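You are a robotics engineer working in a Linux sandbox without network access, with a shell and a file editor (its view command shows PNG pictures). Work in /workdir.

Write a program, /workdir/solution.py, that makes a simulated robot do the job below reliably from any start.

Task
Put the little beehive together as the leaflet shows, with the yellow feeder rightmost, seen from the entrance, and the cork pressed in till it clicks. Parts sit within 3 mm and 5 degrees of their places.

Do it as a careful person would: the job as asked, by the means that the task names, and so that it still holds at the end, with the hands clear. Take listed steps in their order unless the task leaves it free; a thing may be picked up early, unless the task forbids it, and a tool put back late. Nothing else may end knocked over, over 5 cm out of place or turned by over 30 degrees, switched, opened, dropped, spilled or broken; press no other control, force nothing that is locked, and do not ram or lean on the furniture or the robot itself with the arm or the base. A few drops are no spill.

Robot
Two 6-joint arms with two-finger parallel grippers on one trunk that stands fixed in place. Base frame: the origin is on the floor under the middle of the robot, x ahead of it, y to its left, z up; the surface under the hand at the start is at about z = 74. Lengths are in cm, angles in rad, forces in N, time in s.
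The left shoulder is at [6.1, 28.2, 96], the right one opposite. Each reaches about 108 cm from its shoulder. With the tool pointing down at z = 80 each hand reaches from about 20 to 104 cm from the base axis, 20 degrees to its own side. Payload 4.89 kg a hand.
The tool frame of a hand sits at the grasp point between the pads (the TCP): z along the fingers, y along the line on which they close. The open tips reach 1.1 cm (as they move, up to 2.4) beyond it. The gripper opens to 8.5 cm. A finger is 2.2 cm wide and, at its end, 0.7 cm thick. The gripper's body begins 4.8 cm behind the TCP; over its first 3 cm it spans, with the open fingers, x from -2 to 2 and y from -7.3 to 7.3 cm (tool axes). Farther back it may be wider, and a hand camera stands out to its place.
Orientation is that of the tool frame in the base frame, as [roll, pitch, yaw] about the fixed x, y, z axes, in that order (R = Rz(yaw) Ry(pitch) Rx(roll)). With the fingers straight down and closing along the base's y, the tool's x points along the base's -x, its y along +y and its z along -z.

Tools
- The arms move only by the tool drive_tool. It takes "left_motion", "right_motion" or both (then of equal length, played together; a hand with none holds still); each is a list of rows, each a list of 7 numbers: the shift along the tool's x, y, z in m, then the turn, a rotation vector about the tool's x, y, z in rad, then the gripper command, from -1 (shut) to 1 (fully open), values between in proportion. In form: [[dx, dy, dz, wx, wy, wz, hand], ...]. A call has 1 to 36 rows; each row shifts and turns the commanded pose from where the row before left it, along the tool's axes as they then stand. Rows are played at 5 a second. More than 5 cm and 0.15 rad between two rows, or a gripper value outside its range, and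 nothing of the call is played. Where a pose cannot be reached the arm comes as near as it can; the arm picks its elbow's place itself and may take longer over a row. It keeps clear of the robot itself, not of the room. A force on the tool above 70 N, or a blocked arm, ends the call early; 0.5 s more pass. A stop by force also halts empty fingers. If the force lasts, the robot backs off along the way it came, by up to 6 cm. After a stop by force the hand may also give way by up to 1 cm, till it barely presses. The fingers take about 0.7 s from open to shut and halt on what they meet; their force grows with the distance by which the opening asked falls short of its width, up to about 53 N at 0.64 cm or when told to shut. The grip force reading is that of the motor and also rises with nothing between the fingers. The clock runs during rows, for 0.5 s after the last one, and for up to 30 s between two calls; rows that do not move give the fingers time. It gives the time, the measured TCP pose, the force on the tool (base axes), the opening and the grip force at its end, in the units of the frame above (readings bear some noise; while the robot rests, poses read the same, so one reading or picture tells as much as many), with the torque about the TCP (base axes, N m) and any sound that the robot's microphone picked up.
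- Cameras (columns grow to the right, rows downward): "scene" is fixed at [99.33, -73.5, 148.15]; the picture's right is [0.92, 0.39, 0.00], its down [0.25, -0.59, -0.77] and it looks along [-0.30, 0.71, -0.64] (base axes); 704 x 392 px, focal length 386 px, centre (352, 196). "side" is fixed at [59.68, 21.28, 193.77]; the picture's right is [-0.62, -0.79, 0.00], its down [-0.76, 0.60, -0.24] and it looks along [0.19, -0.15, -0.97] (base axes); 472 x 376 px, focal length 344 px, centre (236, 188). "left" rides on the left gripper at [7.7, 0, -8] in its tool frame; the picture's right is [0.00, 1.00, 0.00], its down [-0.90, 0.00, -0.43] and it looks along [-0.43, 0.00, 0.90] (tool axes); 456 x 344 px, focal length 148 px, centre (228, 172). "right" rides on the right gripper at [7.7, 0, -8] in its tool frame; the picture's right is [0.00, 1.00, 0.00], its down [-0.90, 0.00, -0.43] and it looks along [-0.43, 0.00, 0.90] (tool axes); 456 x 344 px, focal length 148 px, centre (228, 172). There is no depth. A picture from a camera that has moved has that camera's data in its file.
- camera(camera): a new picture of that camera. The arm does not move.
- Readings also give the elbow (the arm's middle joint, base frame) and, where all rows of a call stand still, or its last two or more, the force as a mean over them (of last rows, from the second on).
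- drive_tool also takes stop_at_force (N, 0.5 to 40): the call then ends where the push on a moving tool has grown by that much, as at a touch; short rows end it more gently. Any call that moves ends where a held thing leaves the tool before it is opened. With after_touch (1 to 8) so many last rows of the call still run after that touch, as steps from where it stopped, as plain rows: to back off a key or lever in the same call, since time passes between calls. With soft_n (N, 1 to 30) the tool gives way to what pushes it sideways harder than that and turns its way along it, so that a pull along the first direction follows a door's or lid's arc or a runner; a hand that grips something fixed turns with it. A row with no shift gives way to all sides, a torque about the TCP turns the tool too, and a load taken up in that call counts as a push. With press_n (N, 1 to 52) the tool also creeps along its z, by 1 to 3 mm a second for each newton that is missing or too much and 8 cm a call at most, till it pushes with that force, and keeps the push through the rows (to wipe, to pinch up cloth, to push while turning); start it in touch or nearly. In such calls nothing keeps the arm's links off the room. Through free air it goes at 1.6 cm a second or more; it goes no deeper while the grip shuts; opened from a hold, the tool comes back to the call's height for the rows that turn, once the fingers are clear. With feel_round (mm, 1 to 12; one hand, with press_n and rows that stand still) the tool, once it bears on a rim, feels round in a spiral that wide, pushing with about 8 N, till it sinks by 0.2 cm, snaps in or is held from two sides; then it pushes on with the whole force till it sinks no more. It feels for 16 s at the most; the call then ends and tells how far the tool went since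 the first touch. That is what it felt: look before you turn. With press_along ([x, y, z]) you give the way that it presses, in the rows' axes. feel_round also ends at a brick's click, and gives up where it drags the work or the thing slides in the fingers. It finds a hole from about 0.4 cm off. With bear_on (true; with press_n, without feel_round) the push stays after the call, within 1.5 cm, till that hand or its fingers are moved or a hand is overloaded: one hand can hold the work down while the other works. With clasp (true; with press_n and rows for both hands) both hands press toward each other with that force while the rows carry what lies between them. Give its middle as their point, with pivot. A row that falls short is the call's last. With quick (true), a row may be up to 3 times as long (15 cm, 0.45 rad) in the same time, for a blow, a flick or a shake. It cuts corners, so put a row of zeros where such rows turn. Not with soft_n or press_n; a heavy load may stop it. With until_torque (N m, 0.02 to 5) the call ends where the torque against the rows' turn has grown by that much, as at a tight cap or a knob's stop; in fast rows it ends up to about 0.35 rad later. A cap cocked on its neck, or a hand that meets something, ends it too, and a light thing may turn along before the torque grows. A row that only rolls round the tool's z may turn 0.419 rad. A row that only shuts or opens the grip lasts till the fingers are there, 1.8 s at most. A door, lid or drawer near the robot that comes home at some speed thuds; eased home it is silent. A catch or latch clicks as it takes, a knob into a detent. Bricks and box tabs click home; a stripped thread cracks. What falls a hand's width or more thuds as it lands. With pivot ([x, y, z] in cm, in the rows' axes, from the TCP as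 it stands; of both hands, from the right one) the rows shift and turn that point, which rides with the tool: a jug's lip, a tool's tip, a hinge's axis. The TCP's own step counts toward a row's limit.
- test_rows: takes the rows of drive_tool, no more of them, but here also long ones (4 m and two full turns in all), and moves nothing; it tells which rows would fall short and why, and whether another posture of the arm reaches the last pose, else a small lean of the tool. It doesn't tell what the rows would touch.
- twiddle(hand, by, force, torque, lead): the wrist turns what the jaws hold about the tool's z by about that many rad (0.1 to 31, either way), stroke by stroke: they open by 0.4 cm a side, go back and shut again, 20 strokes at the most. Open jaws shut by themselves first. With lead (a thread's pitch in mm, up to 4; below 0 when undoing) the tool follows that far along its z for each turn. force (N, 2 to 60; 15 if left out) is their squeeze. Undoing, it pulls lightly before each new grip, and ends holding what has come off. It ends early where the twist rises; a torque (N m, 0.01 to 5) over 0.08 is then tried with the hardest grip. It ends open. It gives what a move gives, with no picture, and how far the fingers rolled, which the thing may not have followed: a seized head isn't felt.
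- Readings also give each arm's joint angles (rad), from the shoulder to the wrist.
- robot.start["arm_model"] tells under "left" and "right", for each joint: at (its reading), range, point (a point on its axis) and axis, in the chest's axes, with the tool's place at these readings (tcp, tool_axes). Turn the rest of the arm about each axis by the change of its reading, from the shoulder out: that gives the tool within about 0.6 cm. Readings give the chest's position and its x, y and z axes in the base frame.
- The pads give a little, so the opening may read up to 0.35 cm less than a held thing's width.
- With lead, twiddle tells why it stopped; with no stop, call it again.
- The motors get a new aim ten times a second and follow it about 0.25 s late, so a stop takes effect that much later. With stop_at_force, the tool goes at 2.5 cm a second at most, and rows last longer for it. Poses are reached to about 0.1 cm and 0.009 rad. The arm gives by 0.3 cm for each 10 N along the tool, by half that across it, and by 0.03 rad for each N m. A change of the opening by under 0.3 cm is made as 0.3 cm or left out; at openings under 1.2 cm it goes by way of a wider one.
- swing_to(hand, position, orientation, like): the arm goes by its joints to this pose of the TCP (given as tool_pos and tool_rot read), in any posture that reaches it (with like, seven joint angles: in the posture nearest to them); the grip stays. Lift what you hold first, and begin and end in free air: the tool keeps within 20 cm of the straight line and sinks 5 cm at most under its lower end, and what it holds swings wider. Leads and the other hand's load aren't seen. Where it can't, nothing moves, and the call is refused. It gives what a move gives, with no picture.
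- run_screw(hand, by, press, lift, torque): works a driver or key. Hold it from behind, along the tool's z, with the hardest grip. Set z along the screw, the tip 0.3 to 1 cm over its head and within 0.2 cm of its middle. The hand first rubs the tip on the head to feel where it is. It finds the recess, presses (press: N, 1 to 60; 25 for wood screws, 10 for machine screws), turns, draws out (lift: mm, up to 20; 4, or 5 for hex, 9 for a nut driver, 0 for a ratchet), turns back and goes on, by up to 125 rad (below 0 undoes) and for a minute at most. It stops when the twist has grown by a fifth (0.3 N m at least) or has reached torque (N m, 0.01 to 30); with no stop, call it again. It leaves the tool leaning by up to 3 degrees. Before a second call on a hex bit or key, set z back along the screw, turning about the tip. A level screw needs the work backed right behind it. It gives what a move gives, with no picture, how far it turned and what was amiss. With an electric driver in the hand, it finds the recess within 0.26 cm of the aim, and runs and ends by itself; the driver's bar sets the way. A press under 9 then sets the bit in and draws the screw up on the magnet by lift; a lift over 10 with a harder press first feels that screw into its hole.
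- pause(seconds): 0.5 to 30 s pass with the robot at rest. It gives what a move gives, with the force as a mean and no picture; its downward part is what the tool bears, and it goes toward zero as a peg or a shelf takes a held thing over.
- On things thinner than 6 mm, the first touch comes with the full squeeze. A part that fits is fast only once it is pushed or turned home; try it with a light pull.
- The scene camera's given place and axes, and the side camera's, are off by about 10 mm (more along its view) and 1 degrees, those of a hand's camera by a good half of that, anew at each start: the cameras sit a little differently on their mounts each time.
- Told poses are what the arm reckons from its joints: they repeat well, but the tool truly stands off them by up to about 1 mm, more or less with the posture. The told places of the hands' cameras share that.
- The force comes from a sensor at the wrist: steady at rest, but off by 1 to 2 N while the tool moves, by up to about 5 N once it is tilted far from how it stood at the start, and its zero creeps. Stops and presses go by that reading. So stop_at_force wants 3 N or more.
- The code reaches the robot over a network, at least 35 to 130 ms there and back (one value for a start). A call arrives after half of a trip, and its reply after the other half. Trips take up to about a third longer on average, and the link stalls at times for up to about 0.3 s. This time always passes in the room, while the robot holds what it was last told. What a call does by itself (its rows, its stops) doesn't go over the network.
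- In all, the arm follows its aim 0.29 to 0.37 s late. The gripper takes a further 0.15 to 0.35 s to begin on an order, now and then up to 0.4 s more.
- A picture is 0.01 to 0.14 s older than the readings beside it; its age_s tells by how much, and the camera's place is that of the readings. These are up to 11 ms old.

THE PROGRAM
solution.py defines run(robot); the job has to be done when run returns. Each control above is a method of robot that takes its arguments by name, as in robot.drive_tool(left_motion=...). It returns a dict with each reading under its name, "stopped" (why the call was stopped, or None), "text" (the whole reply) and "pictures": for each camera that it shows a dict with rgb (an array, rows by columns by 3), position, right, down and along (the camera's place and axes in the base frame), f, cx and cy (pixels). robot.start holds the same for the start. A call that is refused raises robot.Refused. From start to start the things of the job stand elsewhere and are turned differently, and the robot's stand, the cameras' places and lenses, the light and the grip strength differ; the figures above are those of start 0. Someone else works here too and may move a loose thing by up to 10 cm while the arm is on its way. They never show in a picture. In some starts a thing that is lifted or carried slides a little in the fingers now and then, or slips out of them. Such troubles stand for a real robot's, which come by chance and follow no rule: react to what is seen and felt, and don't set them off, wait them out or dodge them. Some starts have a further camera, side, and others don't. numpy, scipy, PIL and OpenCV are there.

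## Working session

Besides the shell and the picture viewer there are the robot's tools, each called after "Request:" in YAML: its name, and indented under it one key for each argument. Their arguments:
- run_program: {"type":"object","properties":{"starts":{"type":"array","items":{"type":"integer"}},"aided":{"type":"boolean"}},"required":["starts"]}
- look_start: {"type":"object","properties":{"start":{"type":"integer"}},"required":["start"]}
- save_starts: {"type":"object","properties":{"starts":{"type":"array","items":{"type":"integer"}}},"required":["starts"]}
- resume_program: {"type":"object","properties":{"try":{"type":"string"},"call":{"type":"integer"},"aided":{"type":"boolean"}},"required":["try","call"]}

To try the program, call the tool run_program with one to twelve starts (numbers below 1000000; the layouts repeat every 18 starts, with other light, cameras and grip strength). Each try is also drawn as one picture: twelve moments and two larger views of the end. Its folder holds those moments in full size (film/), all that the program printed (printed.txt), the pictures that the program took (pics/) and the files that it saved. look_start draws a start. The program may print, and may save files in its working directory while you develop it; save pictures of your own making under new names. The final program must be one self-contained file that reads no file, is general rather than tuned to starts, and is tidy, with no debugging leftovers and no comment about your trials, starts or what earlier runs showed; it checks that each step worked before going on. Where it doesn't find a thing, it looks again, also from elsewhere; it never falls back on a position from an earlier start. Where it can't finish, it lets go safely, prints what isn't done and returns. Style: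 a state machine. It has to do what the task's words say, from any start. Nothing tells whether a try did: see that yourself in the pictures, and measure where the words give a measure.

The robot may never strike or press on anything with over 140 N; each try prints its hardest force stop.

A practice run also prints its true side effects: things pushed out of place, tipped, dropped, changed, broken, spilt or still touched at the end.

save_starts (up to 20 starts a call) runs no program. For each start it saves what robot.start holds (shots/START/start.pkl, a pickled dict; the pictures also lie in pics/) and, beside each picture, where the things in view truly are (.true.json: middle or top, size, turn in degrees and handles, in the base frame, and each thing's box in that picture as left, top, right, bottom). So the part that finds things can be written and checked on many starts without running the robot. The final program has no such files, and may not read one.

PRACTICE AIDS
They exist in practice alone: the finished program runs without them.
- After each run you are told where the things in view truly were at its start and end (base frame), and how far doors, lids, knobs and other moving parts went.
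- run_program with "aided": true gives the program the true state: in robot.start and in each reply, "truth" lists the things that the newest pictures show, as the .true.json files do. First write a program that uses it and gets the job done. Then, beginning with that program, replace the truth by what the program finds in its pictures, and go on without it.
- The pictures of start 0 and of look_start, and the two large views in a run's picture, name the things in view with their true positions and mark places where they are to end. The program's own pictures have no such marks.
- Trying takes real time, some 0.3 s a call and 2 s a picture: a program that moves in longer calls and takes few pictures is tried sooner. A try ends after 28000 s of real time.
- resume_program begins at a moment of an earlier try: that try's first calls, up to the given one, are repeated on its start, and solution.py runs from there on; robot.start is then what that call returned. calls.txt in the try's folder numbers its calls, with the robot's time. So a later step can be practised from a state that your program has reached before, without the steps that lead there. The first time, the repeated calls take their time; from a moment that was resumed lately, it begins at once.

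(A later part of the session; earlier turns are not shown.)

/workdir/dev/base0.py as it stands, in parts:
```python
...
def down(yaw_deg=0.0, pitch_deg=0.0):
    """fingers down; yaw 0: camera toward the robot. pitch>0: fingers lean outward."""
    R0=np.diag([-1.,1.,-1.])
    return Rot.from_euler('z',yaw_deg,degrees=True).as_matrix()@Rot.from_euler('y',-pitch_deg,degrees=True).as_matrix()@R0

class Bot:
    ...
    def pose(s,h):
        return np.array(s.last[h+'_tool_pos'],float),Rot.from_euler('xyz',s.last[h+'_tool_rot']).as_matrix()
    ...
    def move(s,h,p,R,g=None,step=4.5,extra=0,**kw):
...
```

View /workdir/dev/a.png

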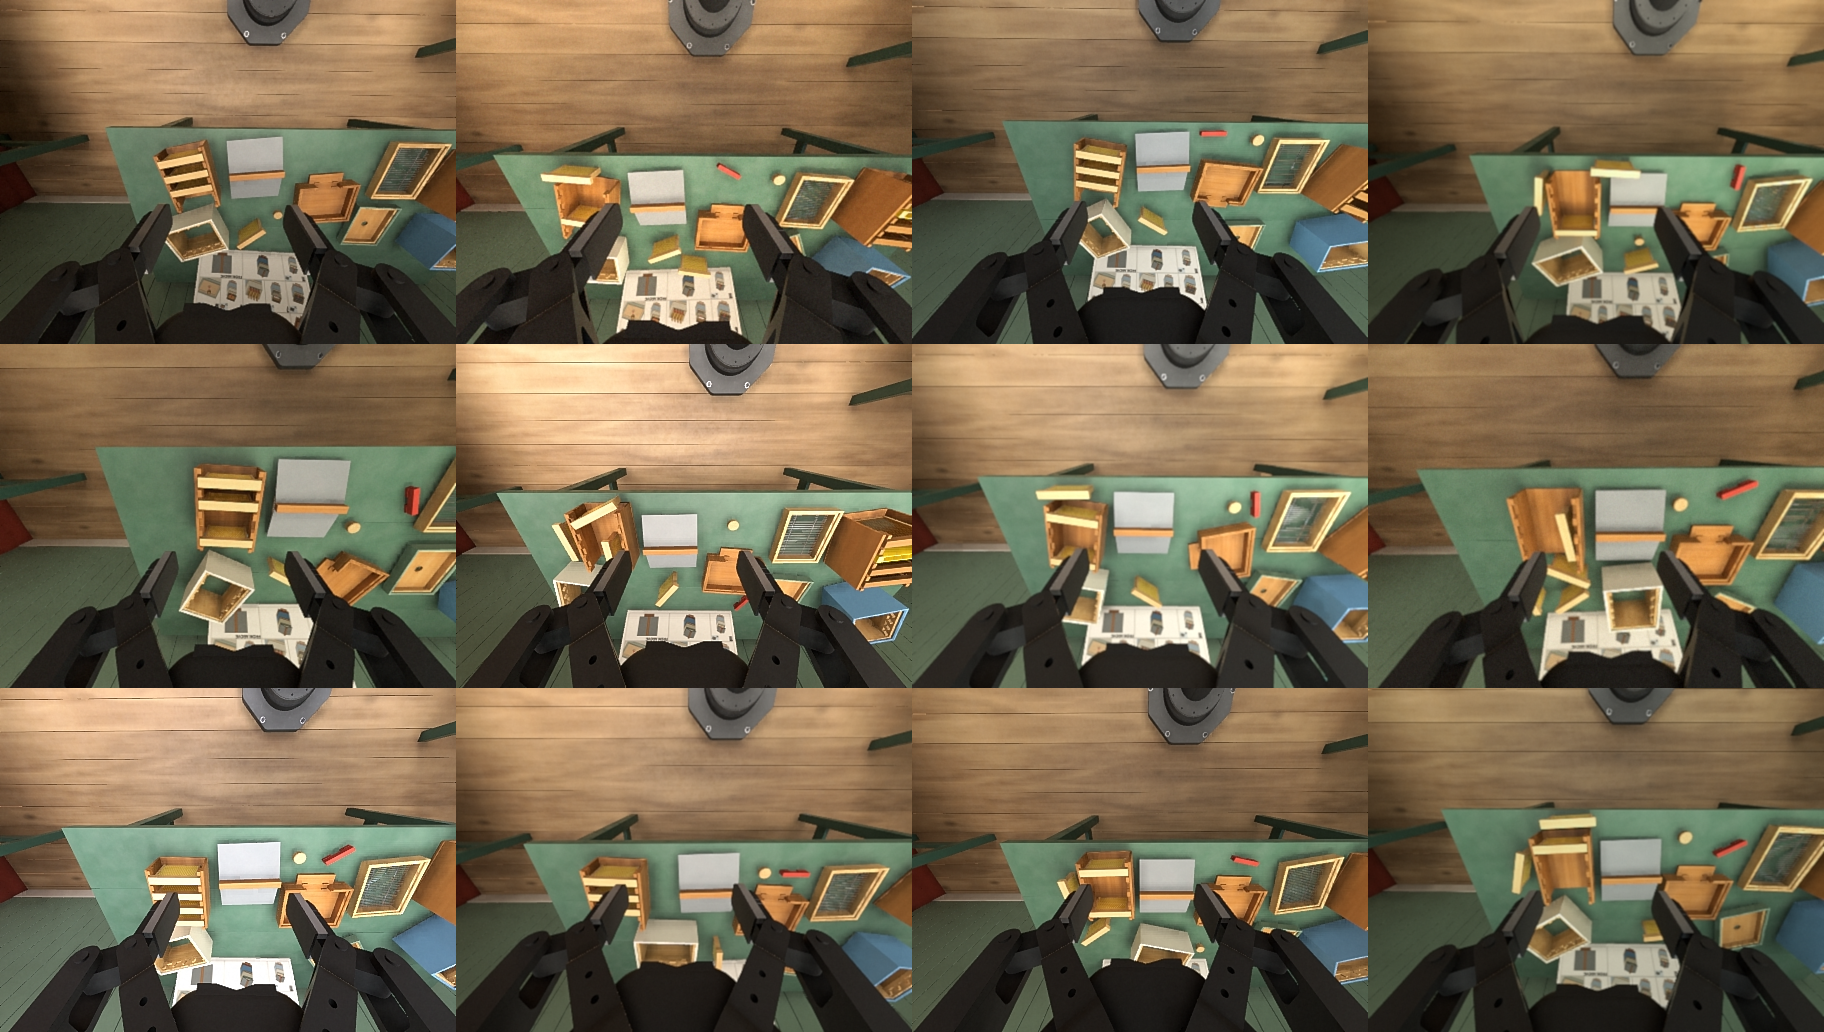

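```bash
cd /workdir; cat dev/base0.py > solution.py; cat >> solution.py <<'E'
CAM=np.array([7.7,0,-8.0]); LOOK=np.array([-0.431,0,0.902])
def view(b,h,target,dist,yaw,pitch,off=0):
    R=down(yaw,pitch)
    look=Rot.from_euler('y',off,degrees=True).as_matrix()@LOOK
    p=np.array(target)-R@look*dist-R@CAM
    for k in range(2):
        b.move(h,p,R,extra=1)
        if np.linalg.norm(b.pose(h)[0]-p)<0.3: break
    b.r.camera(camera=h)

def run(robot):
    b=Bot(robot)
    for p in ([106,-22,99],[108,-16,93]):
        b.move('right',p,down(0,55),extra=3)
        robot.camera(camera='right')
    b.move('right',[90,-24,110],down(0,0))
    b.last=robot.pause(seconds=1); print(b.pose('right'))
    b.move('right',[90,-24,100],down(0,0))
    b.move('left',[70,40,100],down(0,0))
    T={'sbox':[94.8,-31.6,82],'srack':[73,-31.5,81],'roof':[72.4,-13.3,77],'sframe':[95.6,-13.3,78],'cork':[89,-3.9,75]}
    for n,t in T.items():
        print(n)
        for yaw,pitch in ((0,-10),(-40,20),(50,20)) if t[0]<80 else ((0,0),(-30,25),(50,25)):
            view(b,'right',t,18 if n!='cork' else 16,yaw,pitch,10)
        b.move('right',b.pose('right')[0]+[-4,0,6],down(0,0))
    b.move('right',[60,-35,100],down(0,0))
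    T={'floor':[81,9.7,76],'block':[99.5,5.3,75],'cover':[93.3,28.4,76],'excl':[72.3,30.8,76],'drack':[75,48.3,85],'dbox':[96,53.5,85]}
    for n,t in T.items():
        print(n)
        for yaw,pitch in ((0,-10),(-50,20),(50,20)) if t[0]<85 else ((0,0),(-50,25),(20,25)):
            view(b,'left',t,20 if n in('floor','drack','dbox') else 18,yaw,pitch,10)
        b.move('left',b.pose('left')[0]*[1,1,0]+[-4,0,96],down(0,0))
E
```

```text
(no output)
```

Request:
run_program:
  starts: [0]
  aided: true

```text
start 0: the program ran to its end; ended at 123 s after 91 calls; force stops 0; side effects: none; picture: runs/004_start0/film.png
truly, at the start (base frame, cm): hive floor middle [81.9, 9.7, 75.9], turned -85.0 degrees; entrance block middle [99.5, 5.3, 75.0], turned 68.0 degrees; deep hive box middle [96.0, 53.5, 79.8], turned 87.0 degrees; deep frame middle [68.6, 49.2, 80.5], turned -8.0 degrees; deep frame middle [77.2, 48.0, 80.5], turned -8.0 degrees; deep frame middle [81.4, 47.4, 80.5], turned -8.0 degrees; frame feeder middle [72.9, 48.6, 80.5], turned -8.0 degrees; queen excluder middle [72.3, 30.8, 75.5], turned 0.0 degrees; shallow hive box middle [94.8, -31.6, 78.2], turned 112.0 degrees; shallow frame middle [67.0, -32.8, 78.9], turned 12.0 degrees; shallow frame middle [71.2, -31.9, 78.9], turned 12.0 degrees; shallow frame middle [75.5, -31.0, 78.9], turned 12.0 degrees; shallow frame middle [95.6, -13.3, 77.3], turned 45.0 degrees; inner cover middle [93.3, 28.4, 75.5], turned -2.0 degrees; hive roof middle [72.4, -13.3, 76.7], turned 5.0 degrees; cork bung middle [89.0, -3.9, 75.1], turned 4.0 degrees
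truly, at the end (base frame, cm): hive floor middle [81.9, 9.7, 75.9], turned -85.0 degrees; entrance block middle [99.5, 5.3, 75.0], turned 68.0 degrees; deep hive box middle [96.0, 53.5, 79.8], turned 87.0 degrees; deep frame middle [68.6, 49.2, 80.5], turned -8.0 degrees; deep frame middle [77.2, 48.0, 80.5], turned -8.0 degrees; deep frame middle [81.4, 47.4, 80.5], turned -8.0 degrees; frame feeder middle [72.9, 48.6, 80.5], turned -8.0 degrees; queen excluder middle [72.3, 30.8, 75.5], turned 0.0 degrees; shallow hive box middle [94.8, -31.6, 78.2], turned 112.0 degrees; shallow frame middle [67.0, -32.8, 78.9], turned 12.0 degrees; shallow frame middle [71.2, -31.9, 78.9], turned 12.0 degrees; shallow frame middle [75.5, -31.0, 78.9], turned 12.0 degrees; shallow frame middle [95.6, -13.3, 77.3], turned 45.0 degrees; inner cover middle [93.3, 28.4, 75.5], turned -2.0 degrees; hive roof middle [77.6, -11.2, 76.7], turned 4.0 degrees; cork bung middle [89.0, -3.9, 75.1], turned 4.0 degrees
6.34 84.71] aerr [-0.004  0.     0.004] None F [0.1, 0.6, -0.7] w 8.51 [] t 80.2 1.28
left -> [98.24  4.84 84.68] got [98.06  4.98 84.59] aerr [ 0.008 -0.001 -0.   ] None F [0.1, 0.1, 0.6] w 8.51 [] t 83.1 1.49
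left -> [94.06  4.98 96.  ] got [98.05  4.98 84.6 ] aerr [-0.068 -0.434 -0.342] None F [0.2, 0.1, 0.5] w 8.51 [] t 84.1 0.5
cover
left -> [96.18 28.4  85.34] got [96.09 28.39 85.42] aerr [ 0.001 -0.    -0.004] None F [0.1, 0.5, 0.8] w 8.51 [] t 86.2 1.07
left -> [92.44 29.42 85.68] got [92.53 29.42 85.7 ] aerr [-0.004  0.     0.006] None F [1.8, 0.3, -0.6] w 8.51 [] t 88.6 1.28
left -> [92.04 27.94 85.68] got [92.03 27.96 85.71] aerr [-0.003  0.005  0.   ] None F [-1.2, 0.3, 0.2] w 8.51 [] t 91.3 1.44
left -> [88.03 27.96 96.  ] got [88.   27.98 95.94] aerr [ 0.004 -0.009  0.002] None F [-0.1, 0.3, 0.2] w 8.51 [] t 93.0 0.87
excl
left -> [76.76 30.8  84.69] got [76.61 30.82 84.81] aerr [-0.     0.007 -0.001] None F [0.2, 0.6, 0.9] w 8.51 [] t 94.7 0.93
left -> [71.99 31.17 85.76] got [72.   31.11 85.81] aerr [-0.001 -0.002  0.002] None F [1.3, 0.0, -0.1] w 8.51 [] t 97.3 1.37
left -> [71.99 30.43 85.76] got [71.98 30.42 85.69] aerr [0.    0.    0.002] None F [-0.8, 0.2, 0.7] w 8.51 [] t 100.9 1.82
left -> [67.98 30.42 96.  ] got [68.   30.44 95.99] aerr [-0.     0.002 -0.002] None F [-0.2, 0.2, 0.2] w 8.51 [] t 103.1 1.11
drack
left -> [79.26 48.3  95.68] got [79.19 48.33 95.74] aerr [-0.003 -0.002 -0.004] None F [-0.3, 1.1, -0.1] w 8.51 [] t 105.0 1.21
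left -> [73.94 49.56 96.39] got [73.95 49.53 96.38] aerr [-0.002  0.     0.004] None F [0.6, 0.2, -0.6] w 8.51 [] t 107.5 1.29
left -> [73.94 47.04 96.39] got [74.01 47.08 96.43] aerr [ 0.001  0.002 -0.002] None F [-1.1, 0.5, 0.9] w 8.51 [] t 111.1 1.91
left -> [70.01 47.08 96.  ] got [69.94 47.02 95.91] aerr [-0.001  0.002  0.002] None F [0.1, 0.7, 0.1] w 8.51 [] t 113.3 1.12
dbox
left -> [98.34 53.5  96.26] got [94.42 52.7  96.3 ] aerr [ 0.004 -0.005 -0.002] None F [-0.2, 0.7, -0.1] w 8.51 [] t 115.8 1.3
left -> [98.34 53.5  96.26] got [94.55 52.76 96.2 ] aerr [ 0.002 -0.01   0.   ] None F [0.1, 0.5, -0.5] w 8.51 [] t 116.7 0.49
left -> [94.31 55.52 96.2 ] got [94.34 55.49 96.24] aerr [-0.001  0.002 -0.002] None F [0.7, 0.3, -0.4] w 8.51 [] t 119.0 1.2
left -> [93.52 52.6  96.2 ] got [93.48 52.6  96.17] aerr [ 0.005  0.    -0.001] None F [-0.7, 0.2, 1.0] w 8.51 [] t 121.8 1.34
left -> [89.48 52.6  96.  ] got [89.41 52.62 95.97] aerr [0.    0.002 0.002] None F [0.4, 0.1, 0.1] w 8.51 [] t 123.4 0.79
```

```bash
cd /workdir; head -c 3500 runs/004_start0/printed.txt | cut -c1-150; ls runs/004_start0/pics | tr '\n' ' '; cat > dev/sheet.py <<'E'
import sys,glob
from PIL import Image,ImageDraw
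def sheet(files,out,cols=3,scale=1.0,crop=None):
    ims=[Image.open(f).convert('RGB') for f in files]
    if crop: ims=[i.crop(crop) for i in ims]
    ims=[i.resize((int(i.width*scale),int(i.height*scale)),Image.LANCZOS) for i in ims]
    w=max(i.width for i in ims);h=max(i.height for i in ims)
    W=Image.new('RGB',(w*min(cols,len(ims)),h*((len(ims)+cols-1)//cols)))
    for k,(i,f) in enumerate(zip(ims,files)):
        ImageDraw.Draw(i).text((2,2),f.split('/')[-1][:-4],fill=(255,255,0))
        W.paste(i,(k%cols*w,k//cols*h))
    W.save(out)
if __name__=='__main__':
    sheet(sys.argv[4:],sys.argv[1],int(sys.argv[2]),float(sys.argv[3]))
E
python3 dev/sheet.py dev/a.png 3 1.4 $(ls runs/004_start0/pics/*right.png | tail -n +4 | head -9)
```

```text
right -> [106 -22  99] got [106.   -22.    99.03] aerr [-0.001 -0.002 -0.002] None F [-1.0, -0.2, -0.8] w 8.51 [] t 3.5 1.83
right -> [108 -16  93] got [107.99 -16.05  92.98] aerr [0.005 0.002 0.002] None F [-1.1, -0.2, -0.3] w 8.51 [] t 5.3 0.9
right -> [ 90 -24 110] got [ 92.52 -22.88 107.52] aerr [ 0.003 -0.145 -0.001] None F [0.2, 0.3, 0.4] w 8.51 [] t 7.5 1.15
(array([ 92.49, -22.89, 107.48]), array([[-0.98979166, -0.00108064,  0.14251775],
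       [-0.0015764 ,  0.99999309, -0.00336567],
       [-0.14251313, -0.00355598, -0.98978652]]))
right -> [ 90 -24 100] got [ 89.9  -23.95 100.01] aerr [-0.009  0.    -0.002] None F [0.1, -0.1, 0.7] w 8.51 [] t 10.2 0.61
left -> [ 70  40 100] got [ 70.02  40.08 100.01] aerr [ 0.002  0.002 -0.001] None F [-0.4, -0.1, 0.4] w 8.51 [] t 11.7 0.83
sbox
right -> [ 97.68 -31.6   91.34] got [ 94.37 -28.56  94.75] aerr [ 0.001 -0.002 -0.002] None F [0.1, -0.3, 0.3] w 8.51 [] t 13.0 0.89
right -> [ 97.68 -31.6   91.34] got [ 94.79 -29.09  94.11] aerr [-0.    -0.005 -0.002] None F [0.0, -0.1, 0.3] w 8.51 [] t 14.1 0.6
right -> [ 93.64 -30.93  91.68] got [ 93.65 -30.89  91.84] aerr [-0.003 -0.001  0.005] None F [-0.3, 0.4, 0.1] w 8.51 [] t 16.1 1.04
right -> [ 93.94 -32.62  91.68] got [ 93.88 -32.63  91.7 ] aerr [-0.     0.003 -0.002] None F [-0.2, -0.5, -0.1] w 8.51 [] t 19.1 1.51
right -> [ 89.88 -32.63  97.7 ] got [ 89.89 -32.65  97.65] aerr [-0.001 -0.002 -0.001] None F [0.4, -0.1, -0.1] w 8.51 [] t 21.2 1.09
srack
right -> [ 77.46 -31.5   89.69] got [ 77.43 -31.47  89.73] aerr [ 0.003 -0.002 -0.   ] None F [0.6, 0.2, 0.4] w 8.51 [] t 22.9 0.94
right -> [ 72.63 -31.19  90.76] got [ 72.68 -31.18  90.77] aerr [0.005 0.005 0.003] None F [0.0, 0.3, 0.2] w 8.51 [] t 25.3 1.25
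right -> [ 72.69 -31.87  90.76] got [ 72.7  -31.95  90.78] aerr [-0.006 -0.004  0.   ] None F [0.2, -0.4, -0.8] w 8.51 [] t 28.8 1.8
right -> [ 68.7  -31.95  96.78] got [ 68.74 -31.87  96.74] aerr [ 0.008 -0.007 -0.004] None F [0.4, -0.1, 0.1] w 8.51 [] t 30.9 1.14
roof
right -> [ 76.86 -13.3   85.69] got [ 76.8  -13.23  85.76] aerr [-0.008  0.003  0.002] None F [0.7, -0.1, 0.0] w 8.51 [] t 33.2 1.44
right -> [ 72.03 -12.99  86.76] got [ 72.03 -13.01  86.77] aerr [-0.001 -0.004  0.001] None F [0.0, 0.5, 0.3] w 8.51 [] t 35.6 1.3
right -> [ 72.09 -13.67  86.76] got [ 72.13 -13.67  86.76] aerr [-0.006  0.002 -0.001] None F [-0.1, -0.4, -0.2] w 8.51 [] t 39.0 1.79
right -> [ 68.13 -13.67  92.76] got [ 68.12 -13.69  92.74] aerr [0.004 0.    0.002] None F [0.7, -0.2, 0.4] w 8.51 [] t 41.2 1.23
sframe
right -> [ 98.48 -13.3   87.34] got [ 92.41 -13.39  88.37] aerr [ 0.004 -0.004  0.002] None F [-0.4, 0.2, 0.1] w 8.51 [] t 43.3 1.2
right -> [ 98.48 -13.3   87.34] got [ 92.57 -13.44  88.35] aerr [ 0.    -0.009 -0.001] None F [0.4, -0.1, 0.5] w 8.51 [] t 44.2 0.54
right -> [ 94.44 -12.63  87.68] got [ 94.4  -12.59  87.75] aerr [-0.002  0.007  0.003] None F [-0.7, -0.2, -0.1] w 8.51 [] t 46.4 1.16
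right -> [ 94.74 -14.32  87.68] got [ 94.81 -14.31  87.64] aerr [ 0.004  0.003 -0.002] None F [0.0, -0.3, -0.3] w 8.51 [] t 49.4 1.58
right -> [ 90.81 -14.31  93.64] got [ 90.73 -14.32  93.69] aerr [-0. -0.  0.] None F [0.5, -0.3, -0.1] w 8.51 [] t 51.5 1.13
cork
right -> [92.41 -3.9  82.41] got [91.29 -9.86 88.62] aerr [-0.004 -0.007 -0.002] None F [0.3, -0.4, 0.8] w 8.51 [] t 52.6 0.63
right -> [92.41 -3.9  82.41] got [91.28 -9.17 87.85] aerr [-0.006 -0.008 -0.002] None F [0.3, 0.1, 0.3] w 8.51 [] t 53.5 0.51
right -> [88.97 -3.88 83.16] got [88.96 -
000_left.json 000_left.png 000_right.json 000_right.png 000_scene.json 000_scene.png 000_side.json 000_side.png 002_right.json 002_right.png 005_right.json 005_right.png 013_right.json 013_right.png 015_right.json 015_right.png 018_right.json 018_right.png 021_right.json 021_right.png 024_right.json 024_right.png 026_right.json 026_right.png 030_right.json 030_right.png 032_right.json 032_right.png 035_right.json 035_right.png 040_right.json 040_right.png 042_right.json 042_right.png 045_right.json 045_right.png 049_right.json 049_right.png 052_right.json 052_right.png 054_right.json 054_right.png 060_left.json 060_left.png 062_left.json 062_left.png 065_left.json 065_left.png 069_left.json 069_left.png 072_left.json 072_left.png 074_left.json 074_left.png 078_left.json 078_left.png 080_left.json 080_left.png 083_left.json 083_left.png 086_left.json 086_left.png 089_left.json 089_left.png 091_left.json 091_left.png 095_left.json 095_left.png 097_left.json 097_left.png 100_left.json 100_left.png 104_left.json 104_left.png 107_left.json 107_left.png 109_left.json 109_left.png 
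```

View /workdir/dev/a.png

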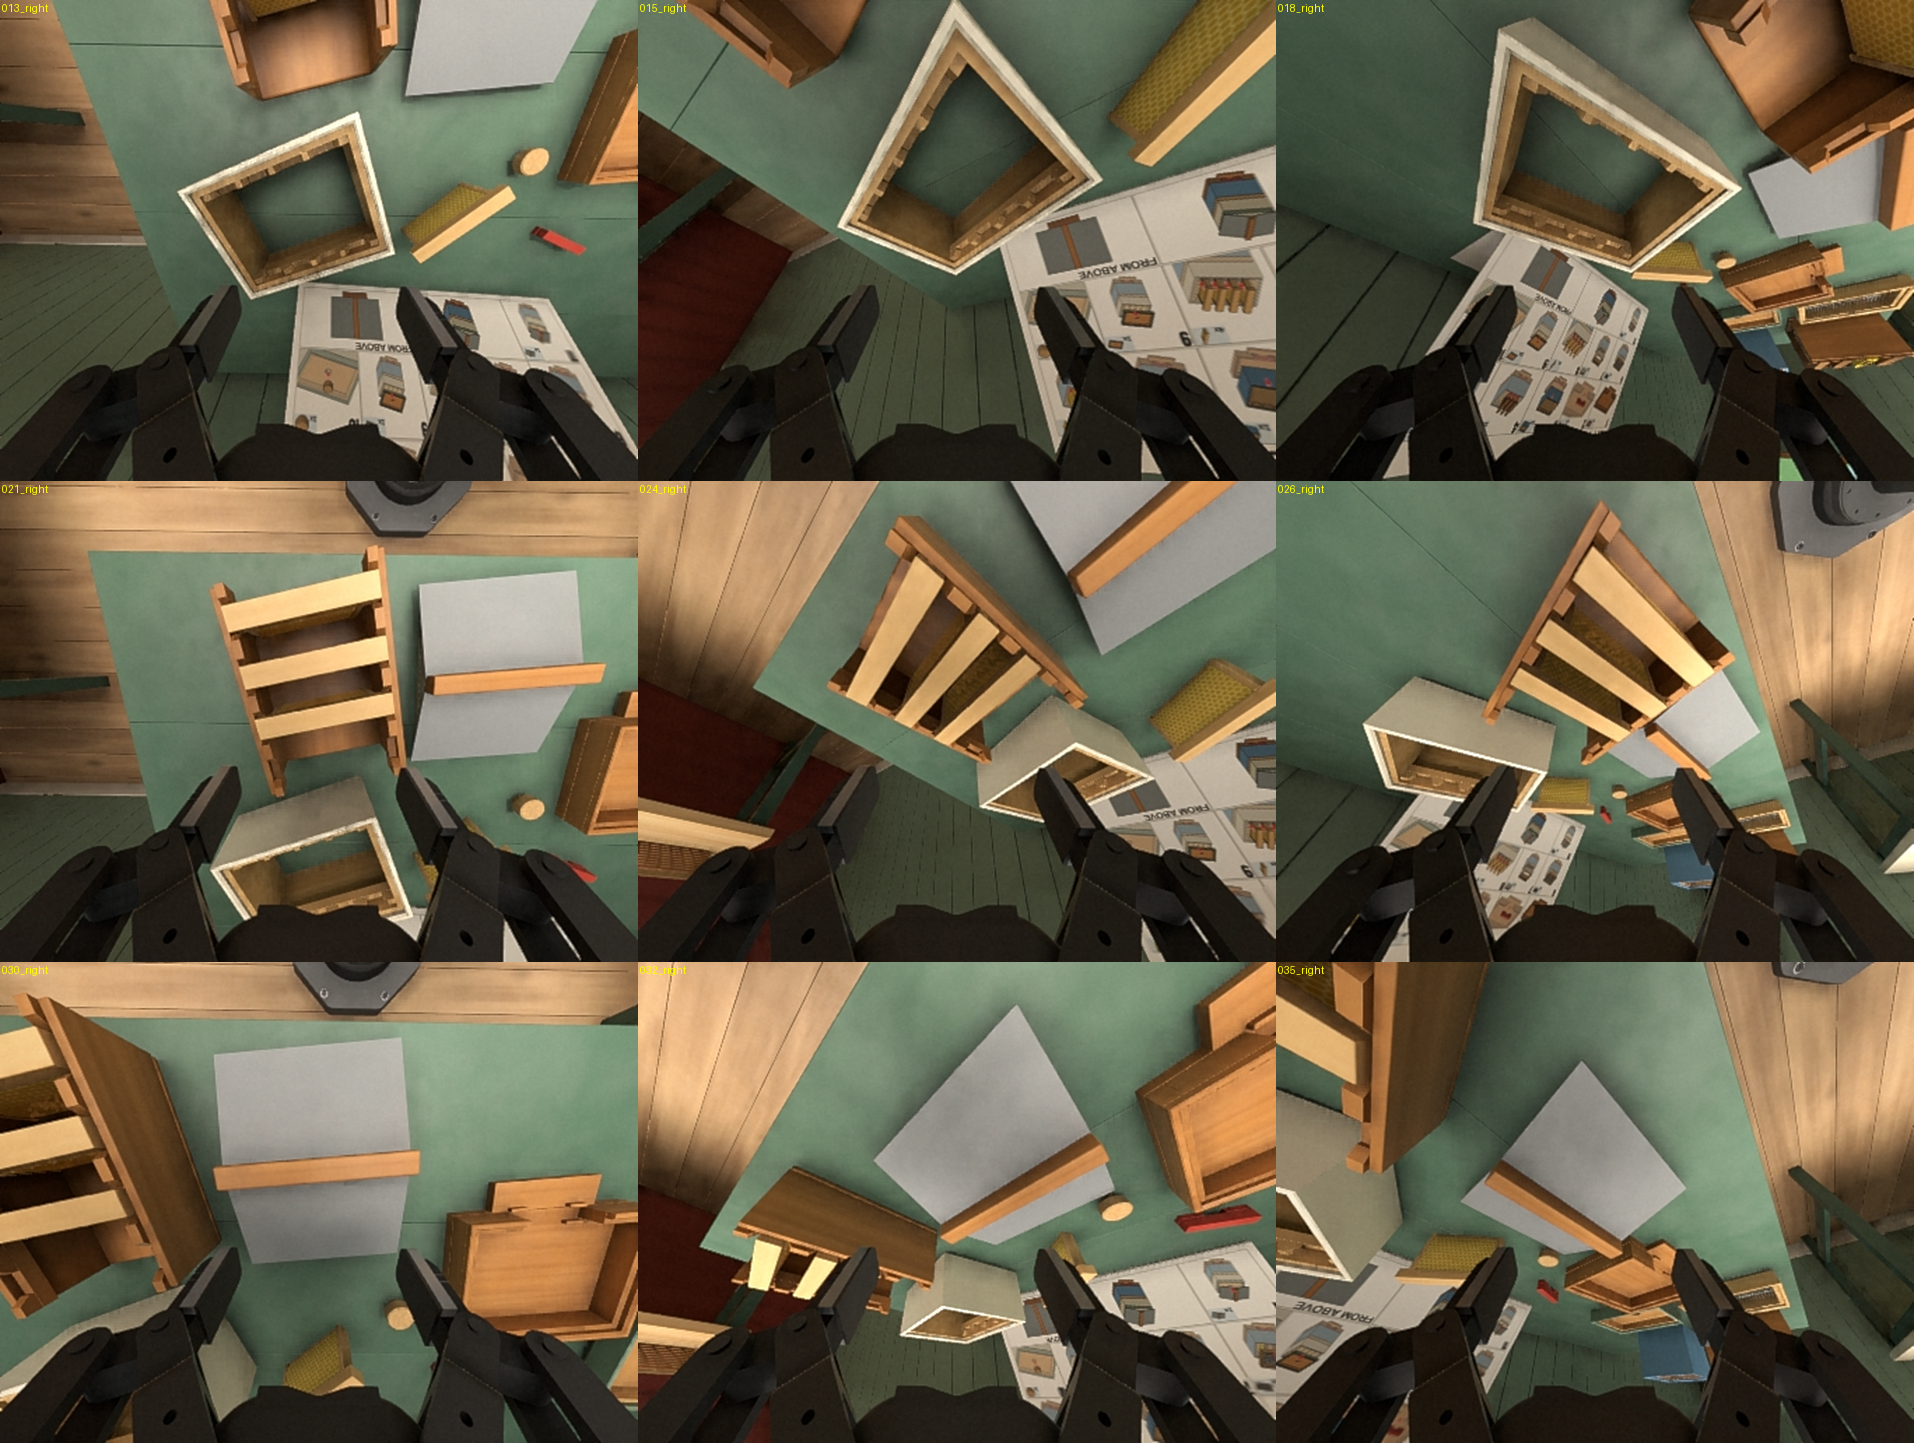

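```bash
cd /workdir; P=runs/004_start0/pics; python3 dev/sheet.py dev/a.png 3 1.4 $P/{060,062,065,078,080,083,086,089,091}_left.png;  python3 dev/sheet.py dev/b.png 3 1.4 $P/{069,072,074,095,097,100,104,107,109}_left.png; python3 -c "
from PIL import Image
Image.open('$P/005_right.png').rotate(180).crop((40,60,400,344)).resize((1440,1136),Image.LANCZOS).save('dev/c.png')"
```

```text
(no output)
```

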